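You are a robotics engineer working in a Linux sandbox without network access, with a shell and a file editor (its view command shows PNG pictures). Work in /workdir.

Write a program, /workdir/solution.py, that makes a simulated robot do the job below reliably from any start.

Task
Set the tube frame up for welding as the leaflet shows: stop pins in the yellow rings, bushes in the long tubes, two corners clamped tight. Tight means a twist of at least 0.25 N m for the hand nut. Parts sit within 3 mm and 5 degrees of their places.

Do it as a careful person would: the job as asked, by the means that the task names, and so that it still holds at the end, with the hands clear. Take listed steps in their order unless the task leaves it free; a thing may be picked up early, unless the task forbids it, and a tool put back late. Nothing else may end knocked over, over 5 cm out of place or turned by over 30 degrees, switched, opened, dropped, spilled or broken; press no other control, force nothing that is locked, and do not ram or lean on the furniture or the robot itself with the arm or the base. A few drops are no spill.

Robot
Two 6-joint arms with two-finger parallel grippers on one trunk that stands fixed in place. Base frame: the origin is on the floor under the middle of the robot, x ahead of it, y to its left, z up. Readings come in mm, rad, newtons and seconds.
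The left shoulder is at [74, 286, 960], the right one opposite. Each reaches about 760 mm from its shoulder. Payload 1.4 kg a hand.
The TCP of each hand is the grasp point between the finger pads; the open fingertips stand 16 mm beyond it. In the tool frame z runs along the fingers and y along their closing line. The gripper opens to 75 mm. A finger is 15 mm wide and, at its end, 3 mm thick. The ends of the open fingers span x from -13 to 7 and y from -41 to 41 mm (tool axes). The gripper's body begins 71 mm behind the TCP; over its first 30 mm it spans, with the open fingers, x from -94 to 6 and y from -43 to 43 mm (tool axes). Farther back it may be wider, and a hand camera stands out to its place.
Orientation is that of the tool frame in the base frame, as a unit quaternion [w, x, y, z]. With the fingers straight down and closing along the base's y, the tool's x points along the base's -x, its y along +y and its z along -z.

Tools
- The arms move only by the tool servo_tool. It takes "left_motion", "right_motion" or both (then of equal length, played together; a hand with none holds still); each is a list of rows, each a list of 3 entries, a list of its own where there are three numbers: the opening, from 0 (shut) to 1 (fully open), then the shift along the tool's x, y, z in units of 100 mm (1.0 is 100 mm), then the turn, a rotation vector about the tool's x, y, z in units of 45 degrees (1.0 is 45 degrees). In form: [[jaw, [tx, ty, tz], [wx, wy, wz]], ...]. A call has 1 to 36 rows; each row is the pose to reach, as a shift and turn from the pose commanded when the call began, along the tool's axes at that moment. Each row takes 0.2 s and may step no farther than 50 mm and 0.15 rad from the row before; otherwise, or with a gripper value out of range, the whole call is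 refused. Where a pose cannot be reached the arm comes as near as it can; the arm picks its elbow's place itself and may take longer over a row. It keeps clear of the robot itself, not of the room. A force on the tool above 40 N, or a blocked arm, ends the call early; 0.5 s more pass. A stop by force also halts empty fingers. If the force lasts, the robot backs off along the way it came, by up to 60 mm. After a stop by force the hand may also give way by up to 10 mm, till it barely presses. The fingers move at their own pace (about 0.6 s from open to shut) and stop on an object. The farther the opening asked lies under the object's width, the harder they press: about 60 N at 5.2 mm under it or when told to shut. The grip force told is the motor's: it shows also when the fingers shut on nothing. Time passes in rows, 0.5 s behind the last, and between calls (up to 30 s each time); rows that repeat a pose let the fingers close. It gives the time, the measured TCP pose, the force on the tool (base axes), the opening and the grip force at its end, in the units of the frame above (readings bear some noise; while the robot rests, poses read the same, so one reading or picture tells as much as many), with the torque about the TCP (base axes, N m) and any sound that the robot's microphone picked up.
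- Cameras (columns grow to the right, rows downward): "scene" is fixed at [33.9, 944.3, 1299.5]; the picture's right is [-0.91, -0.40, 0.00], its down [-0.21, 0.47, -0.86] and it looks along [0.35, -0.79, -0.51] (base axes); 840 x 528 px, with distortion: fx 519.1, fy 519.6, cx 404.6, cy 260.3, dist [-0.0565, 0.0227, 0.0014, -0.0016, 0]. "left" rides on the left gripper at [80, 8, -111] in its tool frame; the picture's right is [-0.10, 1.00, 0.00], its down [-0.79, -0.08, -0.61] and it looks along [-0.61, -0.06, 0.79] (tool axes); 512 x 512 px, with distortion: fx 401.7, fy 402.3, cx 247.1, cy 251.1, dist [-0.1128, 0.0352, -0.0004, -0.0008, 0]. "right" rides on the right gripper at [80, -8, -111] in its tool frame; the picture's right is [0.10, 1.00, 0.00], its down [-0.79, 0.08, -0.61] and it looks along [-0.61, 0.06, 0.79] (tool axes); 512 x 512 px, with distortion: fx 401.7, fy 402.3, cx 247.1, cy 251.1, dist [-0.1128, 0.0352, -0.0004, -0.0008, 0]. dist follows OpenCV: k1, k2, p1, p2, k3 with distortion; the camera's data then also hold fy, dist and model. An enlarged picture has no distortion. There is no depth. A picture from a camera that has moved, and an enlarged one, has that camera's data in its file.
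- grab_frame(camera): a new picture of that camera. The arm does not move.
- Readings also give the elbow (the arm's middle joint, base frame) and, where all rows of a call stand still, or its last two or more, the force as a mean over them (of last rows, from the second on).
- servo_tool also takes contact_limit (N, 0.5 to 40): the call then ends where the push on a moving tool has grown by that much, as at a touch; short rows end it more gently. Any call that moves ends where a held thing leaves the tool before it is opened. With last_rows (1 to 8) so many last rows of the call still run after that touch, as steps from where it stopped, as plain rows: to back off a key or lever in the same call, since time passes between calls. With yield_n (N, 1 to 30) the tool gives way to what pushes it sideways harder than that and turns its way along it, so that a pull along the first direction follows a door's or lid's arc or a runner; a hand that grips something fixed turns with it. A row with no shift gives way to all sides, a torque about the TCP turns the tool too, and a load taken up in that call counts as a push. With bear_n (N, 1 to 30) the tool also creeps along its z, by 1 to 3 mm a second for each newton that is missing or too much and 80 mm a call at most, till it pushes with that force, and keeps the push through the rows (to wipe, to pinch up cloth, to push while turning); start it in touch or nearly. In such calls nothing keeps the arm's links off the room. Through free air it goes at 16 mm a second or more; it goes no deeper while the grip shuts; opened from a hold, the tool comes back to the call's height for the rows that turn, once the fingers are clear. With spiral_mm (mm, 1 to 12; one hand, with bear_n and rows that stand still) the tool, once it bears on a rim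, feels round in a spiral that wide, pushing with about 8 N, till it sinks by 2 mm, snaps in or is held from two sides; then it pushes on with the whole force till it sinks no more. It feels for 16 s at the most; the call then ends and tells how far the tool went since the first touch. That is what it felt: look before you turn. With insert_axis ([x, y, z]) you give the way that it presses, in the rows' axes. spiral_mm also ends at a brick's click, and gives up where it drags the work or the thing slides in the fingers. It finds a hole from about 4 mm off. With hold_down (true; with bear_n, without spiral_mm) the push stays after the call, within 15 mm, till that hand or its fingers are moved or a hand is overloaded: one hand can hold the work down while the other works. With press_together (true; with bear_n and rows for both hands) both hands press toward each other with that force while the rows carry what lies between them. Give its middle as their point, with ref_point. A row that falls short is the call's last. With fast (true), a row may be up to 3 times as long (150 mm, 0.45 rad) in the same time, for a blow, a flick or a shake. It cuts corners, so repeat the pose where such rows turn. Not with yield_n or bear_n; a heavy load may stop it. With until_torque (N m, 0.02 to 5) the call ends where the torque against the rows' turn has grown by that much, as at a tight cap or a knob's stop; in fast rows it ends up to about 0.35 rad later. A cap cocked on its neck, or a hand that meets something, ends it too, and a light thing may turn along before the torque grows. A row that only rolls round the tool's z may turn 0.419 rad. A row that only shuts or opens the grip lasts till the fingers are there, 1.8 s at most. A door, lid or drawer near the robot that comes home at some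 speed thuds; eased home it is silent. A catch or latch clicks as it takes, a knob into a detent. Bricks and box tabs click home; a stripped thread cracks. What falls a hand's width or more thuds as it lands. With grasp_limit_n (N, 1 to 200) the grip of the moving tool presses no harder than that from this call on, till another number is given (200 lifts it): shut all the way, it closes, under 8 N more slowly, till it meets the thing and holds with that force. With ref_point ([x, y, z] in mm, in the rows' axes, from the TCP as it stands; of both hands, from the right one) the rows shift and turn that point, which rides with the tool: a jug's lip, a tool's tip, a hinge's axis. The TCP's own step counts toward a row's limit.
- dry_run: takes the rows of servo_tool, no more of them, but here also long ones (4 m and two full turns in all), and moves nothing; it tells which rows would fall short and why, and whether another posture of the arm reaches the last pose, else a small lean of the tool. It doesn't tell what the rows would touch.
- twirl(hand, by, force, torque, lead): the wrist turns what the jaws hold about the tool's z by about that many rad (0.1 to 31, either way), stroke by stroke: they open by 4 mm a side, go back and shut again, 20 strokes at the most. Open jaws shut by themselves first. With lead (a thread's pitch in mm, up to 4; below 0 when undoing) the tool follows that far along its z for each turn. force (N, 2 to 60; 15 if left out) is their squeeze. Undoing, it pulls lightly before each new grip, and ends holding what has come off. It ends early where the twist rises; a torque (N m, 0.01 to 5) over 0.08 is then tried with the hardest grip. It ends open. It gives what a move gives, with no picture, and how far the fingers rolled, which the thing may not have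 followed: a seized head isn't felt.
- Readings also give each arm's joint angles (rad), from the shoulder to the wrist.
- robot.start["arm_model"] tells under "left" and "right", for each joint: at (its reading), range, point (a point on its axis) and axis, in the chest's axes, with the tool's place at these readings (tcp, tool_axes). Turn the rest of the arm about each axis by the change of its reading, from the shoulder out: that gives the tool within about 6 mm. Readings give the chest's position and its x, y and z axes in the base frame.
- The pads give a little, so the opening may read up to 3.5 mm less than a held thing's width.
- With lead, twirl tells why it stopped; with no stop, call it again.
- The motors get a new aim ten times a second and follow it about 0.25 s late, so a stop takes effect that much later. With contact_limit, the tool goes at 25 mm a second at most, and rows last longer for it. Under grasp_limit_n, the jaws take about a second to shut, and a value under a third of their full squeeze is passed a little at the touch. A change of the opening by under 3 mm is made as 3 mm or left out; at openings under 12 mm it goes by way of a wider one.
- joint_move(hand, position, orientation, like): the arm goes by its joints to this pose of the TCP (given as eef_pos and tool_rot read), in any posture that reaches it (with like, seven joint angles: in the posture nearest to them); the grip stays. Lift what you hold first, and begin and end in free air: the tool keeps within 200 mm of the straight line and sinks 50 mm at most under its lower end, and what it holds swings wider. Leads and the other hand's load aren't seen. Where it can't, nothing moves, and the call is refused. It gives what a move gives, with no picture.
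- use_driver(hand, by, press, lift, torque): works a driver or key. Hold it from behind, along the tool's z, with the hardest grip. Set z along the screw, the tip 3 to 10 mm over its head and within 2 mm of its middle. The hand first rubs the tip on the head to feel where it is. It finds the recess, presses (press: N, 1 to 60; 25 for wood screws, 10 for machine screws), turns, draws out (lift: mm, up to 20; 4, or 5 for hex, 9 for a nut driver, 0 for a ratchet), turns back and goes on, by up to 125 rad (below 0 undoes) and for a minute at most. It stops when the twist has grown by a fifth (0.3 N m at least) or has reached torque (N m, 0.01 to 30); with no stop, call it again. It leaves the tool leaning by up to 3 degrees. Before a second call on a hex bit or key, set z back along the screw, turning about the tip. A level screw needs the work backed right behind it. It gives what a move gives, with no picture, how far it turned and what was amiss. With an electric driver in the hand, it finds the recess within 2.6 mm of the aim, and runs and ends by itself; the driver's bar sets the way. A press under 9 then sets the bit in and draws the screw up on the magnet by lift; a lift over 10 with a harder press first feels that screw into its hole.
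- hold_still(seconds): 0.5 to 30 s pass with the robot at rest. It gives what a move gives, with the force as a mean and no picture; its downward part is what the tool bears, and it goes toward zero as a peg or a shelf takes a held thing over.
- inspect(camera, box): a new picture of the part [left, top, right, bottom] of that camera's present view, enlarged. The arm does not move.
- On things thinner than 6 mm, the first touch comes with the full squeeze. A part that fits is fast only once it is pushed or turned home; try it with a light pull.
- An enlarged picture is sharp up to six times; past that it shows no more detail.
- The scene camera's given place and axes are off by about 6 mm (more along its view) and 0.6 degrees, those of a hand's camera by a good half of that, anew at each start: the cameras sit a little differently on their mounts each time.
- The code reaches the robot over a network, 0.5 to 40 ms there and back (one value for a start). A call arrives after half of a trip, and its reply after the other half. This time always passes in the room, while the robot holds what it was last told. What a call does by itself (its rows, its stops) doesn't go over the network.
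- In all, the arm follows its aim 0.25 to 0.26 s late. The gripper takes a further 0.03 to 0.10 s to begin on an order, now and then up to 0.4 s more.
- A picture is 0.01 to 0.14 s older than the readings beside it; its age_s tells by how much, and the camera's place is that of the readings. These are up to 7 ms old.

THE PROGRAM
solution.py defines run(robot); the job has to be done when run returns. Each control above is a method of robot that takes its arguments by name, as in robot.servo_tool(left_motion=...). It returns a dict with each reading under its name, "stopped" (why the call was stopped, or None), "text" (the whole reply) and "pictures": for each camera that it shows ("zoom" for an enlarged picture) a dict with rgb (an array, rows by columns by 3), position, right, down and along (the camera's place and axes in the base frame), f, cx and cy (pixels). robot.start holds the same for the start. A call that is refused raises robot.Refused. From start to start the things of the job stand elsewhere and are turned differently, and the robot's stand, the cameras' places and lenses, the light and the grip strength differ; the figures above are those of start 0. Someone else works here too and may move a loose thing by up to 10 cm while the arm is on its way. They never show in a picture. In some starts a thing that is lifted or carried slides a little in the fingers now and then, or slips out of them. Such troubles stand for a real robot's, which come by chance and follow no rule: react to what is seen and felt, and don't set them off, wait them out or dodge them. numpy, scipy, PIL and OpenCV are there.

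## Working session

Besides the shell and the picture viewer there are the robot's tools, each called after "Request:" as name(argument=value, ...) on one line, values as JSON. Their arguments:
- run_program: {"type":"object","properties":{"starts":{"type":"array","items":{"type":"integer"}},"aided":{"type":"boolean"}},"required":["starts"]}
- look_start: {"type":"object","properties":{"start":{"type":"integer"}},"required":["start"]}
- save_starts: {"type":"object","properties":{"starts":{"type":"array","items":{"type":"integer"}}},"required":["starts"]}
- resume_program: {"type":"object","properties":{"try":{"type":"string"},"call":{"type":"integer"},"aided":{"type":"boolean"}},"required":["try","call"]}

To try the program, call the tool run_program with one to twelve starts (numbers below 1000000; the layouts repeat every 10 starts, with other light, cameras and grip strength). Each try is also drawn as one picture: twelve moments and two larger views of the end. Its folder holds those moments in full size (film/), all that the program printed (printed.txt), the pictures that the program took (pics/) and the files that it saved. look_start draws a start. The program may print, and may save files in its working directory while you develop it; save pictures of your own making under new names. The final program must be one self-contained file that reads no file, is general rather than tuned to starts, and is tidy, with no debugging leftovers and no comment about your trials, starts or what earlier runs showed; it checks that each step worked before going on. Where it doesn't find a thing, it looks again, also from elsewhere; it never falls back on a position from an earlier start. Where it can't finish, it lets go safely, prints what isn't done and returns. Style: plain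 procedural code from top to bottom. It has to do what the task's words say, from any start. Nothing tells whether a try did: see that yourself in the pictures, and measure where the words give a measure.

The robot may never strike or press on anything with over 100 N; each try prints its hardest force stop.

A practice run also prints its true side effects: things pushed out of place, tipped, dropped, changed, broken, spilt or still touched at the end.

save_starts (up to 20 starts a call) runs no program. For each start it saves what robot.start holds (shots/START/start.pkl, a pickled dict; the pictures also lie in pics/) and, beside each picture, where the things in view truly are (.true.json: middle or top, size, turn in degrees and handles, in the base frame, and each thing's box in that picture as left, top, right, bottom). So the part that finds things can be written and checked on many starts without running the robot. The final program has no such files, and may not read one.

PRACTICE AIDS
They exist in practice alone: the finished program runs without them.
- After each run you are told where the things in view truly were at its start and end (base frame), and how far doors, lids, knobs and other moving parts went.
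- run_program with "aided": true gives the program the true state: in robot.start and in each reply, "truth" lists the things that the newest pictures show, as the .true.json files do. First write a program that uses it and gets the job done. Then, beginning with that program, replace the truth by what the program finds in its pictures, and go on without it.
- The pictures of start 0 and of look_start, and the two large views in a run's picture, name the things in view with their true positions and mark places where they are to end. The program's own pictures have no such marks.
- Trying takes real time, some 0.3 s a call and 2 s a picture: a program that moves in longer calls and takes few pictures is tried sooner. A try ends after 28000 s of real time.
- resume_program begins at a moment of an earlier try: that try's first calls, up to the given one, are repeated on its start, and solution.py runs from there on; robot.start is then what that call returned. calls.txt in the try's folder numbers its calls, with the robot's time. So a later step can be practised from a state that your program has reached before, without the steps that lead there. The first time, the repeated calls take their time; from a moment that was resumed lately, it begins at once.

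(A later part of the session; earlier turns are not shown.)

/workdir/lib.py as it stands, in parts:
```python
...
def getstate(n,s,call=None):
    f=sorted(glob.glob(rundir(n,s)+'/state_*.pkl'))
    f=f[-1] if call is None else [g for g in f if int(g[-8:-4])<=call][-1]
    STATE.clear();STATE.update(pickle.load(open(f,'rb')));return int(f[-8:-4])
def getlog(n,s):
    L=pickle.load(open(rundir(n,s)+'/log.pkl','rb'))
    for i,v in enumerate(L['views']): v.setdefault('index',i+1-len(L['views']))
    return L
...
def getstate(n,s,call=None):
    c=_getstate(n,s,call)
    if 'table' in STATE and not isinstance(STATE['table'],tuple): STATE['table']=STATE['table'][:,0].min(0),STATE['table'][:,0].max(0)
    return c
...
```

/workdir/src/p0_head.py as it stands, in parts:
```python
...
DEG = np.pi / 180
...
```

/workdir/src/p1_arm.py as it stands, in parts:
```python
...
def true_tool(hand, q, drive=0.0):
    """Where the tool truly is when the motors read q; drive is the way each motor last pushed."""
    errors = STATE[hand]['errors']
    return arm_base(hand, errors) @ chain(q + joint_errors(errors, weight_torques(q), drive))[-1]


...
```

```bash
cd /workdir && cat src/p6*.py
```

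```text
# ---------------------------------------------------------------- choosing grasps

# Width between the fingers, height of the fingertips in the part's frame, and places along the part.
GRIPS = {'pin': (24, 2.0, [0]), 'bush': (24, 6.5, [0]), 'washer': (26, -3.0, [0]), 'nut': (38.5, -7.0, [0]),
         'bar': (22, -4.5, [0, 15, -15, 32, -32]), 'short tube': (25, -8.5, [0, 15, -15, 30, -30]),
         'long tube': (25, -8.5, [0, 15, -15, 30, -30, 50, -50, 70, -70])}
# From roomy to tight: how far each finger opens, the margin kept round it, and the cost.
ROOMS = [(8, 7, 0.0), (5, 4, 0.5), (3, 2, 2.0)]
HOLES = {'washer': 10.4, 'bar': 11.2, 'long tube': 16}
PAD, TIP = 10 * Z, 14 * Z
BODY = np.vstack([box(np.linspace(-95, 8, 7), np.linspace(-43, 43, 6), (-70, -93)),
                  box((30, 55), (-12, 12), (-118,)), box((79, 103), (-20, 0, 20), (-113, -137))]
                 + [circle(32, z, 8) - 44 * X for z in (-120, -150, -180)])


def finger_section(z):
    return [np.interp(-z, -FINGER[:, 0], FINGER[:, column]) for column in (1, 2)]


def finger_points(width, gap):
    """Points on the fingers round a part of this width, out to where they stand when each is open by the gap."""
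    rows = []
    for z in (16, 12, 8, 1, -6, -14, -23, -32, -43, -55, -68):
        back, thick = finger_section(z)
        sides = np.linspace(1, gap + thick, int((gap + thick) / 12) + 2) + width / 2
        rows.append(box(np.linspace(back, 7, int((7 - back) / 12) + 2), np.r_[sides, -sides], (z,)))
    return np.vstack(rows)


def span_of(kind):
    """For long parts, the distance from the middle at which a wrong turn is reckoned."""
    return 0.45 * radius_of(kind) if radius_of(kind) > 40 else 0


def is_toppled(T):
    return abs(T[..., 2, 2]) < 0.9


def is_lying(kind, T):
    """Whether the part is a round one that lies on its side."""
    return not span_of(kind) and is_toppled(T)


def part_points(kind):
    """Points all over the part's surface."""
    corners = np.vstack(SHAPES[kind]['solids'])
    if len(corners) > 8:
        return corners[::4]
    return np.linspace(corners[corners[:, 0] > 0], corners[corners[:, 0] > 0] * [-1, 1, 1], 25).reshape(-1, 3)


def overlap(heights, tools, points, margins):
    """How far each tool pose has to rise for the points to keep their margins above the heights."""
    points = carry(tools, points)
    return (height_at(heights, points) + margins - points[..., 2]).max(-1)


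def surroundings(without=()):
    heights = height_map(STATE['things'], without)
    return {margin: widen(heights, margin) for margin in (0, 2, 4, 7, 12)}


def room_for(tools, width, maps):
    """For each tool pose the first of ROOMS that the hand has there, or their number for none."""
    rooms = np.full(len(tools), len(ROOMS))
    for index, (gap, margin, _) in list(enumerate(ROOMS))[::-1]:
        tried = np.flatnonzero(rooms == index + 1)
        fingers = finger_points(width, gap)
        clear = overlap(maps[margin], tools[tried], fingers, 1 + (16 - fingers[:, 2]) * margin / 100) < 0
        clear &= overlap(maps[12 if margin > 2 else 7], tools[tried], BODY, 2 + margin) < 0
        rooms[tried[clear]] = index
    return rooms


def rough_grasps(kind):
    """Grasps of a round part that lies on its side, aslant or end to end. They turn it in the fingers by an unknown
    amount, so they serve only to fetch it to a handier place."""
    lying, head = spin(X, SHAPES[kind]['rests'][1][0] * DEG), {'pin': 8, 'bush': 12, 'nut': 4}[kind]
    leans = [-35, -28, -20, -10, 5, 20, 30, 36, 42, 48, 54]
    for degrees, lean in itertools.product([0, 22, 45, 68, 112, 135, 158], leans):
        for yaw in np.array([degrees, degrees + 180]) * DEG:
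            tool = downward(carry(lying, [head * np.sin(yaw) ** 2 * Z])[0] * [1, 1, 0], yaw, lean * DEG) @ shift(-PAD)
            width = 2 * abs(carry(inverse(tool) @ lying, part_points(kind))[:, 1]).max()
            yield inverse(lying) @ tool, 1 + np.sin(2 * yaw) ** 2, 4 * round(width / 4), True


def plain_grasps(kind, lowest):
    """Grasps from above, leaning along the part's x, whose fingertips reach down to this height in its frame."""
    width, _, places = GRIPS[kind]
    leans = np.r_[-180:-145:10, -145:-30:5, -30:35:10, 35:57:3, 60:125:10, 125:150:5, 150:180:10]
    leans = leans if kind in ('pin', 'bush', 'nut') else leans[abs(leans) < 60]
    pad = np.array([-2 if kind == 'nut' else 0, 0, 10])
    tips = np.array([(7, 0, 16), (-5, 0, 16), (-13, 0, 9), (-20, 0, 1)]) - pad
    for yaw, place, lean in itertools.product([0, np.pi][:1 + ('tube' in kind)], places, leans * DEG):
        slope = np.clip(lean, -0.8, 0.8)
        depth = (tips @ [np.sin(slope), 0, np.cos(slope)]).max()
        height = lowest + depth if abs(lean) < 2.1 else min(lowest + depth, SHAPES[kind]['rests'][0][1] - depth - 3)
        yield (downward([place, 0, height], yaw, lean) @ shift(-pad),
               (place / 30) ** 2 + 0.3 * ('shank' in SHAPES[kind] and lean < 0.1), width, False)


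def edge_grasps(kind):
    """Shallow grasps of a long part that lies on its side. They serve only to roll it back."""
    for roll, (tool, cost, _, _) in itertools.product((-90, 90), plain_grasps(kind, 1)):
        if cost < 0.3 and tool[2, 2] < -0.75:
            yield spin(X, roll * DEG) @ tool, cost, 2 * SHAPES[kind]['rests'][0][1], True


@functools.lru_cache(None)
def grasps_of(kind, toppled=False):
    """Tool poses in the part's frame, with what each costs, its width and whether it is a rough one."""
    grasps = list(plain_grasps(kind, GRIPS[kind][1]))
    if toppled and kind != 'washer':
        grasps += edge_grasps(kind) if span_of(kind) else rough_grasps(kind)
    return np.array(grasps, [('tool', float, (4, 4)), ('cost', float), ('width', float), ('rough', bool)])


def stances(kind, T, rolls=(0, 6, -6, 12, -12, 18, -18, 24, -24)):
    """Poses in which the part may be taken from T or left there, and what each costs. A long one may be rolled
    about a lower edge by these degrees."""
    period = SHAPES[kind]['period']
    if period < 180:
        return T @ spin(Z, np.arange(0, 360, 10) * DEG), np.zeros(36)
    starts, rolled = (T @ spin(Z, np.arange(0, 360, period) * DEG))[:, None], spin(X, np.array(rolls) * DEG)
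    edges = box((0,), (-1, 1), (-1, 1)) * [0, GRIPS[kind][0] / 2, SHAPES[kind]['rests'][0][1]]
    edges = edges[carry(starts @ rolled, edges)[..., 2].argmin(-1)]
    poses = starts @ shift(edges) @ rolled @ shift(-edges)
    return poses.reshape(-1, 4, 4), np.tile(np.minimum(np.abs(rolls), 24) / 7, len(poses))


def strokes_from(free):
    """For poses at steps of 10 degrees round a circle: how many degrees the hand can turn on clockwise from each."""
    return 10 * np.cumprod([np.roll(free, steps, 0) for steps in range(20)], 0)[1:].sum(0)


def chances(kind, poses, costs, grasps, maps):
    """For each hand and grasp: the least cost of holding the part in one of the poses, that pose and the room."""
    tools = poses[:, None] @ grasps['tool']
    costs = costs[:, None] + (np.arccos(np.clip(-tools[..., 2, 2], -1, 1)) / (40 * DEG)) ** 2
    if is_lying(kind, poses[0]):
        costs = costs + (tools[..., 2, 1] / 0.25) ** 2
    tried = costs < 7
    tried[:, grasps['rough']] &= is_toppled(poses)[:, None]
    if not span_of(kind):
        tried[1:, grasps['rough']] = False
    totals, rooms = np.full((2,) + costs.shape, np.inf), np.full(costs.shape, len(ROOMS))
    for total, hand in zip(totals, SIDE):
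        total[tried] = costs[tried] + np.maximum(strain(hand, tools[tried]), strain(hand, shift(45 * Z) @ tools[tried]))
    for width in set(grasps['width']):
        tried = np.isfinite(totals).any(0) & (grasps['width'] == width)
        if tried.any():
            rooms[tried] = room_for(tools[tried], width, maps)
    totals += np.array([cost for _, _, cost in ROOMS] + [np.inf])[rooms]
    if kind == 'nut' and poses[0, 2, 3] > STUD_TOP:
        strokes = np.array([strokes_from(np.isfinite(total)) for total in totals])
        totals += np.where(strokes < 90, np.inf, (170 - strokes).clip(0) / 30)
    best = totals.argmin(1)
    return totals.min(1), poses[best], rooms[best, np.arange(len(grasps))]


def on_table(place, margin):
    """Whether the place lies within the margin of the rectangle in which things of the job have been seen."""
    return (STATE['table'][0] - margin < place).all() and (place < STATE['table'][1] + margin).all()


def resting_places(thing, maps):
    """Free places where the part can be put down on its way: plain holes, the plate's top and the table."""
    kind, shape, places = thing['kind'], SHAPES[thing['kind']], []
    rests, flat = shape['rests'][:1 if span_of(kind) or thing['T'][2, 2] > 0.9 else 2], -widen(-maps[0], 4)
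    if thing['T'][2, 2] < -0.9:
        rests = [rests[0], (90, GRIPS[kind][0] / 2)]
    if 'shank' in shape:
        places = [shift(hole + (rests[0][1] - shape['shank']) * Z) for hole in GRID[~RINGED]
                  if height_at(maps[12], hole + circle(12, 0, 8)).max() < 1]
        rests = rests[1:]
    for (roll, middle), x, y in itertools.product(rests, range(-175, 176, 50), range(-475, 476, 50)):
        support = height_at(maps[0], np.array([x, y]))
        if support in (TABLE, 0) and on_table([x, y], 0):
            for yaw in range(0, 360 if roll else shape['period'] if span_of(kind) else 1, 30):
                T = shift([x, y, support + middle]) @ spin(Z, yaw * DEG) @ spin(X, roll * DEG)
                points = carry(T, part_points(kind))
                if height_at(maps[12], points).max() <= support <= height_at(flat, points).min():
                    places.append(T)
    return places


def ways_to_take(kind, T, grasps, maps):
    """Like chances, for a part that lies at T. A standing nut's lobes have to face the pads in pairs."""
    poses, costs = stances(kind, T)
    if kind == 'nut':
        costs = costs + np.array([0, 1.5, np.inf, 0.5 if is_lying(kind, T) else np.inf, np.inf, 1.5] * 6)
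    totals, poses, rooms = chances(kind, poses, 1.5 * costs, grasps, maps)
    return totals + grasps['cost'], poses, rooms


def plan_move(thing, goals, thorough):
    """The first move on the cheapest way of the part to one of the goals, or None. After setbacks the costs are
    shaken, so that another grasp gets its turn."""
    kind, maps = thing['kind'], surroundings([thing])
    grasps = grasps_of(kind, thorough and is_toppled(thing['T']))
    grasps = grasps[~grasps['rough'] | np.isfinite(ways_to_take(kind, thing['T'], grasps, maps)[0]).any(0)]
    take, taken, take_rooms = ways_to_take(kind, thing['T'], grasps, maps)
    take = take + STATE['dice'].uniform(0, np.clip(STATE['setbacks'] - 1, 0, 7), take.shape)
    places = list(goals)
    options = [chances(kind, *stances(kind, T), grasps, maps) for T in places]
    leave = np.array([option[0] for option in options])
    if thorough and np.isfinite(take).any() and (take + leave).min() > 3.5:
        places += resting_places(thing, maps)
        rolls = (0, 35, -35) if grasps['rough'].any() else (0,)
        options += [chances(kind, *stances(kind, T, rolls), grasps, maps) for T in places[len(goals):]]
        at = np.array([option[0] for option in options])
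        leave = np.concatenate([leave, np.inf + at[len(goals):]])
        for _ in range(3):
            onward = 2.5 + (at + grasps['cost'] + leave.min(0)).min((1, 2))
            leave[len(goals):] = (at + onward[:, None, None])[len(goals):]
    detours = np.array([length(T[:3, 3] - thing['T'][:3, 3]) / 2000 for T in places])
    totals = take + leave + detours[:, None, None]
    place, side, grasp = np.unravel_index(totals.argmin(), totals.shape)
    if not np.isfinite(totals.min()):
        return None
    _, left, leave_rooms = options[place]
    return dict(thing=thing, cost=totals.min(), take=take[side, grasp], hand=list(SIDE)[side], grasp=grasps[grasp],
                final=place < len(goals), place=places[place], taken=taken[side, grasp], left=left[side, grasp],
                gaps=[ROOMS[rooms[side, grasp]][0] for rooms in (take_rooms, leave_rooms)])


def plan_nudge(thing):
    """The grasp by which a long part on the plate is best slid into its place, or None."""
    kind, grasps = thing['kind'], grasps_of(thing['kind'])
    poses, costs = stances(kind, thing['T'])
    take, taken, rooms = chances(kind, poses, 4 * costs, grasps, surroundings([thing]))
    take = take + 0.1 * grasps['cost'] + 0.3 * np.array([[STATE[hand]['parked']] for hand in SIDE])
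    side, grasp = np.unravel_index(take.argmin(), take.shape)
    if np.isfinite(take.min()):
        return dict(thing=thing, hand=list(SIDE)[side], grasp=grasps[grasp], taken=taken[side, grasp],
                    gaps=[ROOMS[rooms[side, grasp]][0]])


def slanted(angles):
    """Tool turns for rows of bearing, lean and roll."""
    return spin(Z, angles[..., 0]) @ spin(Y, np.pi - angles[..., 1]) @ spin(Z, angles[..., 2])


def finger_edges(angles, way, sections):
    """For each turn of the tool, how far points on its shut fingers lie along the way, to the left of it and up."""
    edges = [box(np.linspace(back, 7, 4), (-thick, thick), (z,))
             for z, back, thick in zip(sections, *finger_section(np.array(sections)))]
    return np.moveaxis(carry(slanted(angles), np.vstack(edges)) @ np.c_[way, np.cross(Z, way), Z], -1, 0)


def hooked(angles, way, depth):
    """Places of the slanted tool at which its shut fingers reach the depth below the origin and stand just behind it,
    seen along the way; and the risk that they slip past, which is less where they bear broadly."""
    ahead, across, up = finger_edges(angles, way, range(16, -36, -3))
    ahead = np.where(up < up.min(1, keepdims=True) + depth, ahead, -99)
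    weights = np.exp(ahead / 2) / np.exp(ahead / 2).sum(1, keepdims=True)
    middle = (weights * across).sum(1)
    breadth, gap = (weights * abs(across - middle[:, None])).sum(1), min(5, depth - 2)
    places = -np.c_[ahead.max(1) + gap, middle, up.min(1) + depth] @ [way, np.cross(Z, way), Z]
    return places, np.exp(-breadth / 3) + (5 - gap) / 2


def nested(angles, way, depth):
    """Like hooked, for fingers in a hole round the origin that is 3.6 times as wide as they reach into it. The risk
    is that of a shallow hold and of riding up its rim."""
    *flat, up = finger_edges(angles, way, np.arange(16, 6, -0.7))
    below = up.min(1, keepdims=True) + depth - up
    flat = np.where(below > 0, flat, np.nan)
    middle = (np.nanmax(flat, 2) + np.nanmin(flat, 2)) / 2
    fits = np.nanmax(np.hypot(*(flat - middle[..., None])), 1) < 1.8 * depth - 0.7
    ramp = (np.nanmax(flat[0], 1) - np.where(below > 0.7 * depth, flat[0], -99).max(1)) / depth
    risk = np.where(fits, 2 * ramp + 25 / depth ** 2, np.inf)
    return -np.c_[middle.T, up.min(1) + depth] @ [way, np.cross(Z, way), Z], risk


def touch_costs(hand, tools, maps):
    costs = strain(hand, tools)
    tried = np.isfinite(costs)
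    blocked = np.maximum(overlap(maps[2], tools[tried], finger_points(0, 0), -1.5),
                         overlap(maps[7], tools[tried], BODY, 8))
    costs[tried] += np.where(blocked > 0, np.inf, 0)
    return costs


def drawn(T, touch, way):
    """The poses of a part that is pushed along the way at a point of its edge: off its middle, it swings round like
    a cart. None if that point is straight behind a long part."""
    shares, arm = np.linspace(8 / length(way), 1, 12), (touch - T[:3, 3]) * [1, 1, 0]
    angle = np.arctan2(np.cross(way, arm)[2], way @ arm) * (length(arm) > 25)
    turned = 2 * np.arctan(np.tan(angle / 2) * np.exp(-shares * length(way) / (1.7 * length(arm) + 1))) - angle
    if abs(angle) < 2.2 and abs(turned[-1]) < 50 * DEG:
        return shift(np.outer(shares, way)) @ about(touch, turned) @ T


def ease_of(kind, poses, maps):
    """What it costs to grasp the part after a push through these poses; None if it cannot be pushed there."""
    if np.ptp(height_at(maps[0], carry(poses, part_points(kind)))) < 2 and on_table(poses[-1, :2, 3], 20):
        return ways_to_take(kind, poses[-1], grasps_of(kind, is_toppled(poses[-1])), maps)[0].min()


def outlook(thing, maps):
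    """A map of what it costs to push the part on, round all that is in the way, to where it can be grasped."""
    T, costs = thing['T'], np.full(CELLS, 99, np.float32)
    for pose in shift(square(280, 40)) @ T:
        ease = ease_of(thing['kind'], pose[None], maps)
        if ease is not None and ease < 10:
            cv2.circle(costs, (pose[:2, 3] - CORNER).astype(int).tolist(), 5, float(ease), -1)
    cells = np.dstack(np.meshgrid(np.arange(CELLS[1]), np.arange(CELLS[0]))) + CORNER
    far = np.min([length(cells - arm_base(hand, STATE[hand]['errors'])[:2, 3]) for hand in SIDE], 0)
    free = (maps[12] == height_at(maps[0], T[:3, 3])) & (maps[0] == maps[12])
    for _ in range(100):
        costs = np.where(free, np.minimum(costs, 0.4 - widen(-costs, 5)), 99).astype(np.float32)
    return costs + (far - 660).clip(0) / 10


def pushes(thing, maps):
    """The free ways in which the part can be pushed over what it rests on. Gives for each direction and point of its
    edge, or its hole, the depths for the fingers, and the distances with what the push and a grasp after it cost."""
    kind, T, later = thing['kind'], thing['T'], outlook(thing, maps)
    surface, axis = carry(T, part_points(kind)), T[:3, 2] * is_lying(kind, T) + T[:3, 0] * bool(span_of(kind))
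    deepest = min(np.ptp(surface[:, 2]), 24 if is_lying(kind, T) else 14)
    depths = {deepest, min(deepest, 8), 3 if np.ptp(surface[:, 2]) < 15 else 8}
    holds = [(hooked, along, depths) for along in {0, 1.7 * span_of(kind), -1.7 * span_of(kind)}]
    holds += [(nested, 0, [HOLES[kind] / 3.6])] if kind in HOLES and abs(T[2, 2]) > 0.9 else []
    for (hold, along, depths), degrees in itertools.product(holds, range(0, 360, 10)):
        way, ends, costs = spin(Z, degrees * DEG)[:3, 0], {}, []
        middle = T[:3, 3] + (along + 8 * is_lying(kind, T)) * axis
        behind = ((middle - surface) @ way)[abs((surface - middle) @ np.cross(Z, way)) < 13].max() * (hold is hooked)
        touch = np.r_[(middle - behind * way)[:2], surface[:, 2].max()]
        for distance in (25, 45, 65, 90, 120):
            poses = drawn(T, touch, distance * way)
            ease = None if poses is None else ease_of(kind, poses, maps)
            if ease is None:
                break
            costs.append(min(ease, 5 + height_at(later, poses[-1, :3, 3])))
            been = sum(length(start - poses[-1, :3, 3]) < 18 for start, _, _ in STATE['drags'])
            ends[distance] = 0.7 * costs[-1] + 0.3 * (costs[-2] if distance > 25 else costs[-1] + 3) + distance / 90 \
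                + 0.5 * (along != 0) + 2 * been + 5 * abs(axis @ way * np.cross(axis, way)[2]) * (hold is hooked)
        for depth in depths if ends else []:
            failed = sum(length(start - T[:3, 3]) < 12 and (way @ former > 0.8) + 0.5 * (depth == deep)
                         for start, former, deep in STATE['drags'])
            yield hold, way, touch, depth, {distance: cost + 2 * failed + (deepest - depth) / 8 * (hold is hooked)
                                            for distance, cost in ends.items()}


def plan_drag(thing):
    """How to hook the shut fingers behind a part that cannot be grasped, or into its hole, and draw it to a better
    place; or None. The hand may come more upright on the way."""
    T, maps, whole, best = thing['T'], surroundings([thing]), surroundings(), dict(cost=np.inf)
    every = box(range(0, 360, 10), np.r_[0:55:5, 55:73:2.5], range(-120, 121, 15)) * DEG
    shares = np.linspace(0, 1, 4)[:, None, None]
    options = sorted(pushes(thing, maps), key=lambda option: min(option[-1].values()))
    for hand in SIDE:
        angles = every[np.isfinite(strain(hand, shift(T[:3, 3] + 30 * Z) @ slanted(every)))]
        for hold, way, touch, depth, ends in options if len(angles) else []:
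            if min(ends.values()) > best['cost']:
                break
            places, risk = hold(angles, way, depth)
            tools = shift(touch + places) @ slanted(angles)
            costs = angles[:, 1] ** 2 + risk + touch_costs(hand, tools, whole if hold is hooked else maps) \
                + strain(hand, shift(35 * Z) @ tools)
            some = np.repeat(np.argsort(costs)[:min(40, np.isfinite(costs).sum())], 2)
            rising = np.resize([0, 0.3 * DEG * (hold is hooked)], len(some))
            for distance in ends if len(some) else []:
                tips = carry(tools[some], [TIP])[:, 0] + shares * (distance + 7) * way
                strokes = shift(tips) @ slanted(angles[some] - shares * np.outer(rising * distance, Y)) @ shift(-TIP)
                totals = ends[distance] + costs[some] + 0.5 * (rising > 0) \
                    + touch_costs(hand, shift(2 * Z) @ strokes[1:], maps).mean(0)
                if totals.min() < best['cost']:
                    best = dict(thing=thing, cost=totals.min(), hand=hand, stroke=strokes[:, totals.argmin()],
                                touch=touch, way=distance * way, depth=depth,
                                borne=depth < 5 or touch[2] - depth < height_at(maps[0], touch) + 2)
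                    best.update(ease=ends[distance], angles=angles[some[totals.argmin()]] / DEG)  # DBG
    return best if best['cost'] < np.inf else None
```

```bash
cd /workdir && cat dbg.py | head -120; ls runs/029_start99 | head -30
```

```text
# ---- development only
import pickle, time, os, traceback
np.set_printoptions(precision=2, suppress=True, linewidth=200)
LOG = dict(moves=[], views=[], calls=0, t=0, pics=0)
def say(*a):
    with open('log.txt', 'a') as f: print('[%d %.0fs %s]' % (LOG['calls'], LOG['t'], time.strftime('%M:%S')), *[round(float(x), 2) if isinstance(x, (float, np.floating)) else x for x in a], file=f)
def log_move(hand, commands, reply):
    a = STATE[hand]
    LOG['moves'].append(dict(hand=hand, call=LOG['calls'], before=a['command'], commands=commands, read=a['read'], held=a['held'] and a['held']['kind'], force=reply[hand + '_wrist_force'], torque=reply[hand + '_ft_torque'], width=a['width'], jaw=a['jaw'], stopped=reply['stopped'], t=reply['t']))
    if reply['stopped'] or 'short' in reply['text'] or 'heard' in reply['text'] or 'sound' in reply['text']: say('REPLY', ' | '.join(l for l in reply['text'].split('\n') if not l.startswith(('left_', 'right_', 'chest', 't:')))[:400])
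def log_view(view):
    view['call'] = LOG['calls']; LOG['views'].append(view)
    if len(LOG['views']) > 2: LOG['views'][-3] = light(LOG['views'][-3])
def light(view):
    return {k: v for k, v in view.items() if k not in ('rgb', 'frame', 'free')}
def checkpoint(tag):
    S = {k: v for k, v in STATE.items() if k not in ('robot', 'views')}
    pickle.dump(S, open('state_%04d.pkl' % LOG['calls'], 'wb')); say('checkpoint', tag)
    flush()
def flush():
    pickle.dump(dict(moves=LOG['moves'], views=[light(v) for v in LOG['views']]), open('log.pkl', 'wb'))
def off(hand, tool, point=10 * Z):
    T = tool_now(hand); d = carry(T, [point])[0] - carry(tool, [point])[0]
    x = tool[:3, 1] * [1, 1, 0]; x /= length(x)
    return np.r_[d @ np.cross(x, Z), d @ x, d[2], step_of(inverse(tool) @ T)[3:] / DEG]
def describe(m):
    f = lambda T: '%d/%d' % (np.degrees(np.arccos(np.clip(-(T @ m['grasp']['tool'])[2, 2], -1, 1))) * -np.sign((T @ m['grasp']['tool'])[2, 0] + 1e-6), np.degrees(np.arcsin(np.clip((T @ m['grasp']['tool'])[2, 1], -1, 1))))
    return '%s %.1f [%s>%s gaps %s]' % (m['hand'], m['cost'], f(m['taken']), f(m['left']), m['gaps']) + ' ROUGH %d' % m['grasp']['width'] * int(m['grasp']['rough'])
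def resume(robot, path, calls):
    STATE.update(pickle.load(open(path, 'rb'))); STATE['robot'] = robot; LOG['calls'] = calls; note(robot.start)
T0 = time.time(); CAP = [6000, 1900]
class Counted:
    def __init__(self, robot): self.r = robot; self.start = robot.start; self.Refused = robot.Refused
    def __getattr__(self, name):
        def call(**k):
            if os.path.exists('/workdir/STOP') or os.path.exists('STOP') or time.time() - T0 > CAP[0] or LOG['calls'] > CAP[1]: raise KeyboardInterrupt('cap')
            r = getattr(self.r, name)(**k); LOG['calls'] += 1; LOG['t'] = r.get('t', LOG['t']); LOG['last'] = r
            return r
        return call
_run = run
def run(robot):
    try: _run(Counted(robot))
    except BaseException: say(traceback.format_exc()); print(traceback.format_exc()[-600:])
    checkpoint('end')
    import resource; say('memory', resource.getrusage(0).ru_maxrss // 1000, 'cpu', time.process_time(), 'real', time.time() - T0)
calls.txt
film
film.png
log.pkl
log.txt
pics
printed.txt
solution.py
state_0085.pkl
state_0101.pkl
state_0117.pkl
state_0140.pkl
state_0166.pkl
state_0188.pkl
state_0211.pkl
state_0228.pkl
state_0241.pkl
state_0268.pkl
state_0294.pkl
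state_0317.pkl
state_0341.pkl
state_0364.pkl
state_0392.pkl
state_0424.pkl
state_0477.pkl
state_0525.pkl
state_0554.pkl
state_0562.pkl
state_0591.pkl
state_0601.pkl
```

```bash
cd /workdir && cat lib.py mv.py; cat src/p8*.py
```

```text
import pickle,json,glob,time,sys,os
for _f in sorted(glob.glob('/workdir/src/p*.py')): exec(compile(open(_f).read(),_f,'exec'))
np.set_printoptions(precision=2,suppress=True,linewidth=220)
def tcp(r,h):
    w,x,y,z=r[h+'_tool_rot'];T=shift(r[h+'_eef_pos']);T[:3,:3]=Rotation.from_quat([x,y,z,w]).as_matrix();return T
def mk(p,R):
    T=shift(p);T[:3,:3]=R;return T
def load(f):
    p=json.load(open(f+'.json'));p['rgb']=cv2.imread(f+'.png')[...,::-1].copy();return p
def readcam(p):
    R=np.stack([p['right'],p['down'],p['along']],1);u,_,v=np.linalg.svd(R);return mk(p['position'],u@v)
def truth(s):
    T={}
    for c in('scene','left','right'):
        for t in json.load(open(f'/workdir/shots/{s}/pics/000_{c}.true.json'))['things']: T[(t['name'],tuple(t['centre']))]=t
    return list(T.values())
def kind_of(n): return n if 'tube' in n else n.split()[-1]
def tile(ims,nc,sc=1):
    ims=[cv2.resize(np.clip(i,0,255).astype(np.uint8),None,fx=sc,fy=sc,interpolation=cv2.INTER_AREA if sc<1 else cv2.INTER_CUBIC) for i in ims]
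    H=max(i.shape[0] for i in ims);W=max(i.shape[1] for i in ims);o=np.zeros((H*((len(ims)+nc-1)//nc),W*nc,3),np.uint8)
    for k,i in enumerate(ims):o[k//nc*H:k//nc*H+i.shape[0],k%nc*W:k%nc*W+i.shape[1]]=i if i.ndim==3 else i[...,None]
    return o[...,::-1]
def loadv(s):
    S,V=pickle.load(open(f'/tmp/v{s}.pkl','rb'));STATE.clear();STATE.update(S)
    return V
def mosaic(V,z,x0=-420,x1=420,y0=-760,y1=760,cell=1.5,best=True):
    xs=np.arange(x1,x0,-cell);ys=np.arange(y1,y0,-cell);P=np.stack(np.broadcast_arrays(xs[:,None],ys[None],z+0.),-1);acc=0;W=0
    for v in V:
        uv=pixels(v,P);d=P-v['camera'][:3,3];w=visible(v,uv)*(-d[...,2]/length(d))**(12 if best else 1)*(d@v['camera'][:3,2]>0)
        acc=acc+w[...,None]*colours_at(v,uv);W=W+w
    return acc/np.maximum(W,1e-12)[...,None]
PLATE={0:(480,100),1:(380,-200),2:(530,50),3:(480,100),4:(530,50),5:(430,100),6:(480,100),7:(380,-200),8:(480,100),9:(530,50)}
def draw(v,kind,T,heights=None,im=None,sc=1,col=(0,255,0)):
    p,n,t,_=outline(v,kind,T,heights)
    for a in pixels(v,p): cv2.circle(im,tuple(np.round(((a+.5)*sc-.5)*16).astype(int)),12,col,-1,cv2.LINE_AA,4)
def crop(v,kind,T,heights=None,size=150,mm=None):
    c=pixels(v,T[None,:3,3])[0];r=v['K'][0,0]*(mm or np.abs(np.vstack(SHAPES[kind]['solids'])).max()*1.3+8)/length(T[:3,3]-v['camera'][:3,3]);s=size/2/r
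    M=np.array([[s,0,size/2-s*c[0]],[0,s,size/2-s*c[1]]]);im=np.clip(255*(np.maximum(cv2.warpAffine(v['rgb']/FINE,M,(size,size),flags=cv2.INTER_CUBIC),0)/255)**.7,0,255).astype(np.uint8)
    p,n,t,_=outline(v,kind,T,heights)
    for a in pixels(v,p): cv2.circle(im,tuple(np.round((M@[*a,1])*16).astype(int).tolist()),10,(0,255,0),-1,cv2.LINE_AA,4)
    return im
def fileview(f,h='right',width=75):
    p=load(f);return make_view(h,p,unchain(inverse(shoulder(h))@readcam(p)@inverse(MOUNT[h])),0.,width)
def snap_to(v,k,T0,H=None,r=12,gap=3.):
    p,n,ti,_=outline(v,k,T0,H);d=np.stack(np.meshgrid(np.arange(-r,r+.1,1.),np.arange(-r,r+.1,1.),[0]),-1).reshape(-1,3)
    return shift(d[contrast(v,pixels(v,p+d[:,None]),n,ti,gap).mean(1).argmax()])@T0
def rundir(n,s): return '/workdir/runs/%03d_start%d'%(n,s)
def getstate(n,s,call=None):
    f=sorted(glob.glob(rundir(n,s)+'/state_*.pkl'))
    f=f[-1] if call is None else [g for g in f if int(g[-8:-4])<=call][-1]
    STATE.clear();STATE.update(pickle.load(open(f,'rb')));return int(f[-8:-4])
def getlog(n,s):
    L=pickle.load(open(rundir(n,s)+'/log.pkl','rb'))
    for i,v in enumerate(L['views']): v.setdefault('index',i+1-len(L['views']))
    return L
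def getview(n,s,lv):
    f=sorted([g for g in glob.glob(rundir(n,s)+'/pics/*.png') if '/000_' not in g],key=lambda g:int(os.path.basename(g).split('_')[0]))[lv['index']-1][:-4]
    v=make_view(lv['hand'],load(f),lv['q'],lv['drive'],lv['width']);v['call']=lv['call'];v['model']=v['camera'];v['logged']=lv['camera'];return v
def versus(s,things):
    TR=truth(s%10);o={}
    for p in things:
        k=p['kind'];tr=[t for t in TR if kind_of(t['name'])==k];c=p['T'][:3,3]+[*PLATE[s%10],774];t=min(tr,key=lambda t:length(t['centre']-c)) if tr else None
        e=length(t['centre']-c) if t else 99
        o.setdefault(k,[]).append('%.2f:%s%s'%(p.get('score',0),'%.0f'%e if e<20 else '(%d,%d)'%tuple(p['T'][:2,3]),'' if p['T'][2,2]>.9 else 'L%.1f'%p['T'][2,2])+('!' if e<20 and (t['tilt']>5)!=(p['T'][2,2]<.9) else ''))
    return ' | '.join(k[:5]+' '+' '.join(v) for k,v in o.items())
def getviews(n,s,lo=0,hi=10**6):
    V=[]
    for lv in getlog(n,s)['views']:
        if lo<=lv['call']<=hi: v=getview(n,s,lv);v['camera']=v['logged'];V.append(v)
    return V
def pic(v): return np.clip(255*(np.maximum(v['rgb']/FINE,0)/255)**.7,0,255).astype(np.uint8)
_getstate=getstate
def getstate(n,s,call=None):
    c=_getstate(n,s,call)
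    if 'table' in STATE and not isinstance(STATE['table'],tuple): STATE['table']=STATE['table'][:,0].min(0),STATE['table'][:,0].max(0)
    return c
_getstate2=getstate
def getstate(n,s,call=None):
    c=_getstate2(n,s,call);STATE.setdefault('empty',[]);STATE.setdefault('drags',[]);return c
def describe(m):
    f = lambda T: '%d/%d' % (np.degrees(np.arccos(np.clip(-(T @ m['grasp']['tool'])[2, 2], -1, 1))) * -np.sign((T @ m['grasp']['tool'])[2, 0] + 1e-6), np.degrees(np.arcsin(np.clip((T @ m['grasp']['tool'])[2, 1], -1, 1))))
    return '%s %.1f [%s>%s gaps %s]' % (m['hand'], m['cost'], f(m['taken']), f(m['left']), m['gaps']) + ' ROUGH %d' % m['grasp']['width'] * int(m['grasp']['rough'])
from lib import *
n,s,lo,hi=map(int,sys.argv[1:5]);getstate(n,s,max(lo,100))
V=getviews(n,s,lo,hi)
print([v['call'] for v in V])
ims=[cv2.resize(pic(v),(420,420)) for v in V[:8]]
cv2.imwrite('/tmp/m.png',tile(ims,4))


# ---------------------------------------------------------------- looking about

PARTS = {'rack': 1, 'long tube': 2, 'short tube': 2, 'bar': 2, 'nut': 2, 'bush': 2, 'washer': 2, 'pin': 8}


def snap(hand):
    arm = STATE[hand]
    picture = STATE['robot'].grab_frame(camera=hand)['pictures'][hand]
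    view = make_view(hand, picture, arm['read'], drive(hand), arm['width'])
    log_view(view)  # DBG
    return view


def look(hand):
    """A new view, set right by the plate where that shows. With an empty hand it also refines the arm's errors."""
    view = snap(hand)
    before = view['camera']  # DBG
    sighting = sight_plate(view, view['camera'], 0.7)
    if sighting: say('sight', step_of(mount(hand) @ inverse(before) @ view['camera'] @ inverse(mount(hand))) / [1, 1, 1, DEG, DEG, DEG])  # DBG
    if sighting and not STATE[hand]['held']:
        STATE[hand]['sightings'].append(sighting)
        calibrate(hand)
    return view


def lookouts(hand, clearance):
    """Many tool poses from which the hand may take a picture."""
    low, high = [-1.5, 170, -170, -0.6, -0.5, -1.7], [1.5, 680, 130, 1.0, 0.5, 1.7]
    bearing, radius, height, pitch, side, roll = np.random.default_rng(0).uniform(low, high, (9000, 6)).T
    tools = arm_base(hand, STATE[hand]['errors']) @ spin(Z, bearing) @ shift(np.c_[radius, 0 * radius, height]) \
        @ spin(Y, np.pi - pitch) @ spin(X, side) @ spin(Z, roll)
    places = carry(inverse(STATE['floor']), tools[:, :3, 3])
    apart = length(places[:, :2] + [-60, 300 * SIDE[hand]])
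    tools = tools[(strain(hand, tools) < 0.1) & (places[:, 0] > 230) & (apart > 340)]
    heights = widen(height_map(STATE['things']), 30).clip(TALLEST - 10)
    return tools[overlap(heights, tools, np.vstack([BODY, finger_points(0, 0)[::4]]), clearance) < 0]


def visibility(hand, tools, spots, heights, sharp):
    """From 0 to 1, how well the camera at each tool pose shows each spot; nearer than sharp is no better."""
    cameras = (tools @ mount(hand)).astype(np.float32)
    seen = carry(inverse(cameras), spots)
    across, down = (seen[..., k] / np.maximum(seen[..., 2], 1) for k in (0, 1))
    inside = (abs(across) < 0.56) & (down > -0.56) & (down < np.minimum(0.4, abs(across) * 1.2 - 0.22))
    rays = (cameras[:, None, :3, 3] - spots) / length(seen)[..., None]
    for distance in (22, 35, 55, 85, 130, 190):
        inside &= height_at(heights, spots + distance * rays) < spots[:, 2] + distance * rays[..., 2]
    return inside * np.clip(rays[..., 2] / 0.5 - 0.6, 0, 1) * np.minimum(1, sharp / length(seen)) ** 2


def look_over(spots, count, sharp=330, without=()):
    """Take views that together show the spots best, unlike the views taken lately for the same end."""
    heights = height_map(STATE['things'], without)
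    poses = {hand: lookouts(hand, 30) for hand in SIDE}
    worth = np.vstack([visibility(hand, some, spots, heights, sharp) for hand in SIDE
                       for some in np.array_split(poses[hand], 20)])
    options = [(hand, T) for hand in SIDE for T in poses[hand]]
    eyes = np.array([(T @ mount(hand))[:3, 3] for hand, T in options])
    ease = np.array([0.8 if STATE[hand]['parked'] and count < 4 else 1.0 for hand, _ in options])
    need, chosen = np.ones(len(spots)), []
    for _ in range(count):
        fresh = np.clip(length(eyes[:, None] - STATE['eyes'][-count - (10 if sharp < 250 else 3):]).min(1) / 90, 0.3, 1)
        best = np.argmax(worth @ need * ease * fresh)
        need *= 1 - 0.7 * worth[best]
        STATE['eyes'].append(eyes[best])
        chosen.append((options[best][0], joints_for(*options[best])))
    views = []
    for hand, q in sorted(chosen, key=lambda one: (STATE[one[0]]['parked'], one[0], -one[1][0] * SIDE[one[0]])):
        travel(hand, q, 0)
        views.append(look(hand))
    return views


def find_plate():
    """Find the plate and each arm's errors against it."""
    for hand in SIDE:
        jump(hand, polar(hand, 55, 270, 1000, 3))
    views = []
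    for hand in SIDE:
        for pose in ((-15, 380, 1060, 28), (-48, 380, 1060, 28), (-35, 280, 1010, 3)):
            travel(hand, polar(hand, *pose), 0)
            views.append(snap(hand))
    middle = rough_plate(views)
    if middle is None:
        raise RuntimeError('the plate was not found')
    STATE['floor'] = shift(-middle) @ STATE['floor']
    STATE['things'] = [part('leaflet', shift([130, y, TABLE])) for y in (-120, 120)]
    for hand in list(SIDE)[::-1]:
        tools = lookouts(hand, 55)
        worth = visibility(hand, tools, GRID, height_map([]), 260).sum(1)
        q = joints_for(hand, tools[worth > 0.45 * worth.max()])
        own = [view for view in views if view['hand'] == hand]
        for _ in range(3):
            chosen = [view['q'] for view in own]
            for _ in range(7):
                chosen.append(q[length(q[:, None] - chosen).min(1).argmax()])
            for pose in sorted(chosen[len(own):], key=lambda pose: pose[5]):
                travel(hand, pose, 0)
                own.append(snap(hand))
            STATE[hand].update(errors=ERROR_MEAN.copy(), sightings=[])
            if learn_errors(hand, own):
                break
        else:
            raise RuntimeError(f'the {hand} camera could not measure the plate')
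        say(hand, len(STATE[hand]['sightings']), calibrate(hand), STATE[hand]['errors'][0] / DEG, STATE[hand]['errors'][4, :3])  # DBG
        views = [view for view in views if view['hand'] != hand] + own
    STATE['things'] = find_leaflet(views) or STATE['things']
    return views


def table_spots(step):
    spots = box(np.arange(-220, 360, step), np.arange(-590, 591, step), (TABLE + 24,))
    spots[:, 2] = height_at(height_map(STATE['things']), spots) + 24
    return spots[spots[:, 2] < 55]


def missing(kind):
    return PARTS[kind] - sum(thing['kind'] == kind for thing in STATE['things'])


def search(kinds, views, near=np.zeros(3), within=np.inf):
    """Find the missing parts of these kinds in the views, looking closer at doubtful finds and taking more views."""
    spots = table_spots(min(36, within / 6))
    spots = spots[length(spots[:, :2] - near[:2]) < within]
    for attempt, sure in enumerate((0.8, 0.78, 0.76)):
        doubtful = [thing for kind in kinds if missing(kind)
                    for thing in discover(views, kind, missing(kind), near, within, sure)[:missing(kind) + 1]]
        if attempt == 2 or not any(missing(kind) for kind in kinds):
            break
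        for thing in doubtful:
            views += look_over(thing['T'][:3, 3] + square(10, 10), 2, 200)
        if attempt or not doubtful:
            views += look_over(spots, 8 if within > 200 else 3, 260)
    for thing in doubtful:
        if thing['score'] > 0.62 and missing(thing['kind']):
            STATE['things'].append(thing)
    places = [thing['T'][:2, 3] for thing in STATE['things']] + list(STATE.get('table', GRID[:, :2]))
    STATE['table'] = np.min(places, 0), np.max(places, 0)


def forget(thing):
    STATE['things'] = [other for other in STATE['things'] if other is not thing]


def review(sought, within):
    """Look over the region round the sought part's last place for it, and for any other that has left its place.
    If that place is its goal, it may well be there after all."""
    near, kinds = sought['T'][:3, 3], set()
    spots = near + square(10, 10)
    if misplacement(sought)[0] > 0.1:
        forget(sought)
        spots, kinds = table_spots(within / 6), {sought['kind']}
    views = look_over(spots[length(spots[:, :2] - near[:2]) < within], 3, 240, [sought])
    for thing in [thing for thing in STATE['things'] if thing['kind'] in GRIPS and not thing['placed']]:
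        kind, T, heights = thing['kind'], thing['T'], height_map(STATE['things'], [thing])
        close = [view for view in views if length(view['camera'][:3, 3] - T[:3, 3]) < 380
                 and match(view, kind, T, heights)[1] > 0.5]
        if close and locate(close, kind, [(0, T)], 6, heights)[0] < 0.42:
            say('GONE', kind, T[:3, 3])  # DBG
            forget(thing)
            kinds.add(kind)
    search([kind for kind in PARTS if kind in kinds], views, near, within + 60 * (len(kinds) > 1))
    say('REVIEWED', len(views), {kind: missing(kind) for kind in kinds}, [(t['kind'], round(t['score'], 2), t['T'][:3, 3].round(), t['T'][:3, 2].round(2)) for t in STATE['things'][-1:]])  # DBG


def take_stock():
    STATE.update(floor=shift([0, 0, -770]), things=[])
    for hand in SIDE:
        STATE[hand].update(errors=ERROR_MEAN.copy(), sightings=[])
    views = find_plate()
    views += look_over(table_spots(36), 16)
    search(list(PARTS), views)
```

```bash
cd /workdir && cat > t102.py <<'E'
from lib import *
n,s,lo,hi=map(int,sys.argv[1:5]);getstate(n,s,lo)
L=getlog(n,s)
for m in L['moves']:
    if lo<=m['call']<=hi:
        h=m['hand']
        print(m['call'],h,m['held'],len(m['commands']),'w',m['width'],'F',m['force'],'T',m['torque'],m['stopped'] and 'STOP')
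        print('   cmd',m['commands'][-1]/DEG,' lag',(m['commands'][-1]-m['read'])/DEG)
        T=true_tool(h,m['read']);print('   tool',T[:3,3],T[:3,2],T[:3,1])
        if len(m['commands'])>8 and len(sys.argv)>5:
            for q in m['commands'][::2]:
                T=true_tool(h,q);print('        ',q/DEG,T[:3,3],T[:3,2],T[:3,0])
E
python3 t102.py 29 99 348 357 v
```

```text
348 left None 2 w 24.8 F [0.7, 0.6, 0.9] T [0.09, 0.04, 0.04] None
   cmd [ 5.93 67.15 50.93 59.11 90.12 14.76]  lag [ 0.1   0.3   0.45 -0.27  0.51  0.28]
   tool [  4.5  308.18 -13.51] [-0.   -0.01 -1.  ] [ 0.1   1.   -0.01]
349 left long tube 8 w 24.8 F [-0.7, -0.3, -6.3] T [0.01, -0.04, 0.02] None
   cmd [ 5.93 61.52 45.54 67.47 90.12 14.76]  lag [ 0.08 -2.86 -0.86  1.37  0.34  0.12]
   tool [  4.38 307.97  25.26] [-0.   -0.01 -1.  ] [ 0.1   0.99 -0.01]
350 left long tube 24 w 34.2 F [-21.5, 28.4, 4.2] T [-0.33, -0.46, -2.0] None
   cmd [ -24.13   54.85   44.22   58.43   83.26 -108.5 ]  lag [ -5.64  -0.87  -2.7  -24.04  19.3  -20.77]
   tool [-13.05 138.05  94.61] [ 0.01  0.45 -0.9 ] [-0.94  0.3   0.14]
         [ 5.93 61.14 43.47 70.06 90.12 14.75] [  8.5  308.22  64.14] [ 0.03 -0.02 -1.  ] [-0.99  0.1  -0.04]
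         [ 2.84 60.59 43.16 68.98 88.57  3.12] [ 16.98 279.13  69.22] [ 0.07  0.01 -1.  ] [-1.   -0.05 -0.07]
         [-0.02 59.94 42.18 69.33 88.   -8.76] [ 22.49 248.05  78.35] [ 0.09  0.02 -1.  ] [-0.97 -0.2  -0.09]
         [ -2.89  59.91  35.08  74.89  87.44 -20.63] [ 27.89 216.83 109.21] [ 0.12  0.02 -0.99] [-0.93 -0.36 -0.12]
         [ -5.48  63.46  26.37  80.92  86.93 -31.39] [ 28.92 188.91 117.18] [ 0.1   0.03 -0.99] [-0.87 -0.48 -0.1 ]
         [ -8.05  62.25  26.37  79.5   86.42 -42.03] [ 37.28 160.78 127.21] [ 0.15  0.03 -0.99] [-0.79 -0.6  -0.14]
         [-10.67  60.32  28.15  76.8   85.91 -52.89] [ 45.61 132.   136.81] [ 0.2   0.02 -0.98] [-0.68 -0.71 -0.16]
         [-13.53  57.67  37.62  68.33  85.35 -64.72] [ 52.63 101.23 119.72] [ 0.23  0.02 -0.97] [-0.56 -0.81 -0.15]
         [-16.39  56.94  38.51  66.12  84.78 -76.52] [ 58.93  70.94 124.85] [ 0.27  0.01 -0.96] [-0.43 -0.9  -0.12]
         [-19.26  56.44  38.07  65.4   84.22 -88.4 ] [ 62.47  41.73 134.61] [ 0.29 -0.01 -0.96] [-0.28 -0.96 -0.08]
         [ -22.13   55.55   40.71   62.38   83.66 -100.28] [ 64.    13.9  134.29] [ 0.32 -0.02 -0.95] [-0.14 -0.99 -0.02]
         [ -23.93   54.94   43.25   59.42   83.3  -107.71] [ 65.22  -3.28 131.33] [ 0.33 -0.03 -0.94] [-0.04 -1.    0.02]
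353 left long tube 17 w 25.0 F [-7.1, 6.8, -1.3] T [-0.4, -0.58, -0.55] STOP
   cmd [ -23.82   50.42   43.17   87.38   83.95 -108.12]  lag [ -5.21  -5.77  -6.23   3.35  21.74 -28.12]
   tool [-33.28 149.62  85.61] [-0.04  0.49 -0.87] [-0.87  0.41  0.27]
         [ -23.82   57.51   44.77   58.86   83.95 -108.12] [59.43 -1.13 98.53] [ 0.28 -0.02 -0.96] [-0.04 -1.    0.01]
         [ -23.82   57.51   44.73   64.61   83.95 -108.12] [38.23  8.16 92.16] [ 0.19  0.02 -0.98] [-0.04 -1.   -0.03]
         [ -23.82   57.5    44.69   70.35   83.95 -108.12] [16.6  17.63 88.12] [ 0.1   0.06 -0.99] [-0.04 -1.   -0.06]
         [ -23.82   57.5    44.65   76.1    83.95 -108.12] [-4.79 26.96 86.43] [ 0.01  0.1  -1.  ] [-0.05 -0.99 -0.1 ]
         [ -23.82   57.5    44.61   81.85   83.95 -108.12] [-25.7   36.07  86.95] [-0.07  0.14 -0.99] [-0.05 -0.99 -0.13]
         [ -23.82   57.53   45.2    85.69   83.95 -108.12] [-42.5   43.41  85.89] [-0.14  0.17 -0.98] [-0.06 -0.99 -0.16]
         [ -23.82   55.49   42.29   87.38   83.95 -108.12] [-36.04  40.33 114.08] [-0.09  0.14 -0.99] [-0.06 -0.99 -0.14]
         [ -23.82   52.2    42.61   87.38   83.95 -108.12] [-34.68  39.5  138.77] [-0.05  0.12 -0.99] [-0.05 -0.99 -0.12]
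         [ -23.82   50.42   43.17   87.38   83.95 -108.12] [-35.73  39.86 150.44] [-0.03  0.12 -0.99] [-0.05 -0.99 -0.11]
354 left long tube 4 w 24.8 F [-12.7, 7.6, -4.2] T [-0.31, -0.75, -0.64] None
   cmd [-18.67  54.36  48.64  85.23  61.98 -80.06]  lag [-0.41 -1.32 -1.65  1.03 -1.03  1.95]
   tool [-35.6  150.48  85.58] [-0.06  0.48 -0.87] [-0.89  0.37  0.26]
355 left None 2 w 34.8 F [-0.3, 0.0, -1.9] T [0.09, 0.02, -0.04] None
   cmd [-18.67  54.36  48.64  85.23  61.98 -80.06]  lag [-0.27 -0.6  -0.94  1.43 -2.25  8.34]
   tool [-27.08 142.55  91.19] [-0.04  0.46 -0.89] [-0.94  0.29  0.19]
356 left None 7 w 34.8 F [7.1, -2.5, 0.4] T [0.03, 0.03, 0.0] None
   cmd [-18.67  49.17  47.42  87.26  61.98 -80.06]  lag [-0.08  1.64 -3.47  3.56 -2.4   8.82]
   tool [-24.48 139.33 141.32] [ 0.05  0.42 -0.9 ] [-0.95  0.29  0.08]
```

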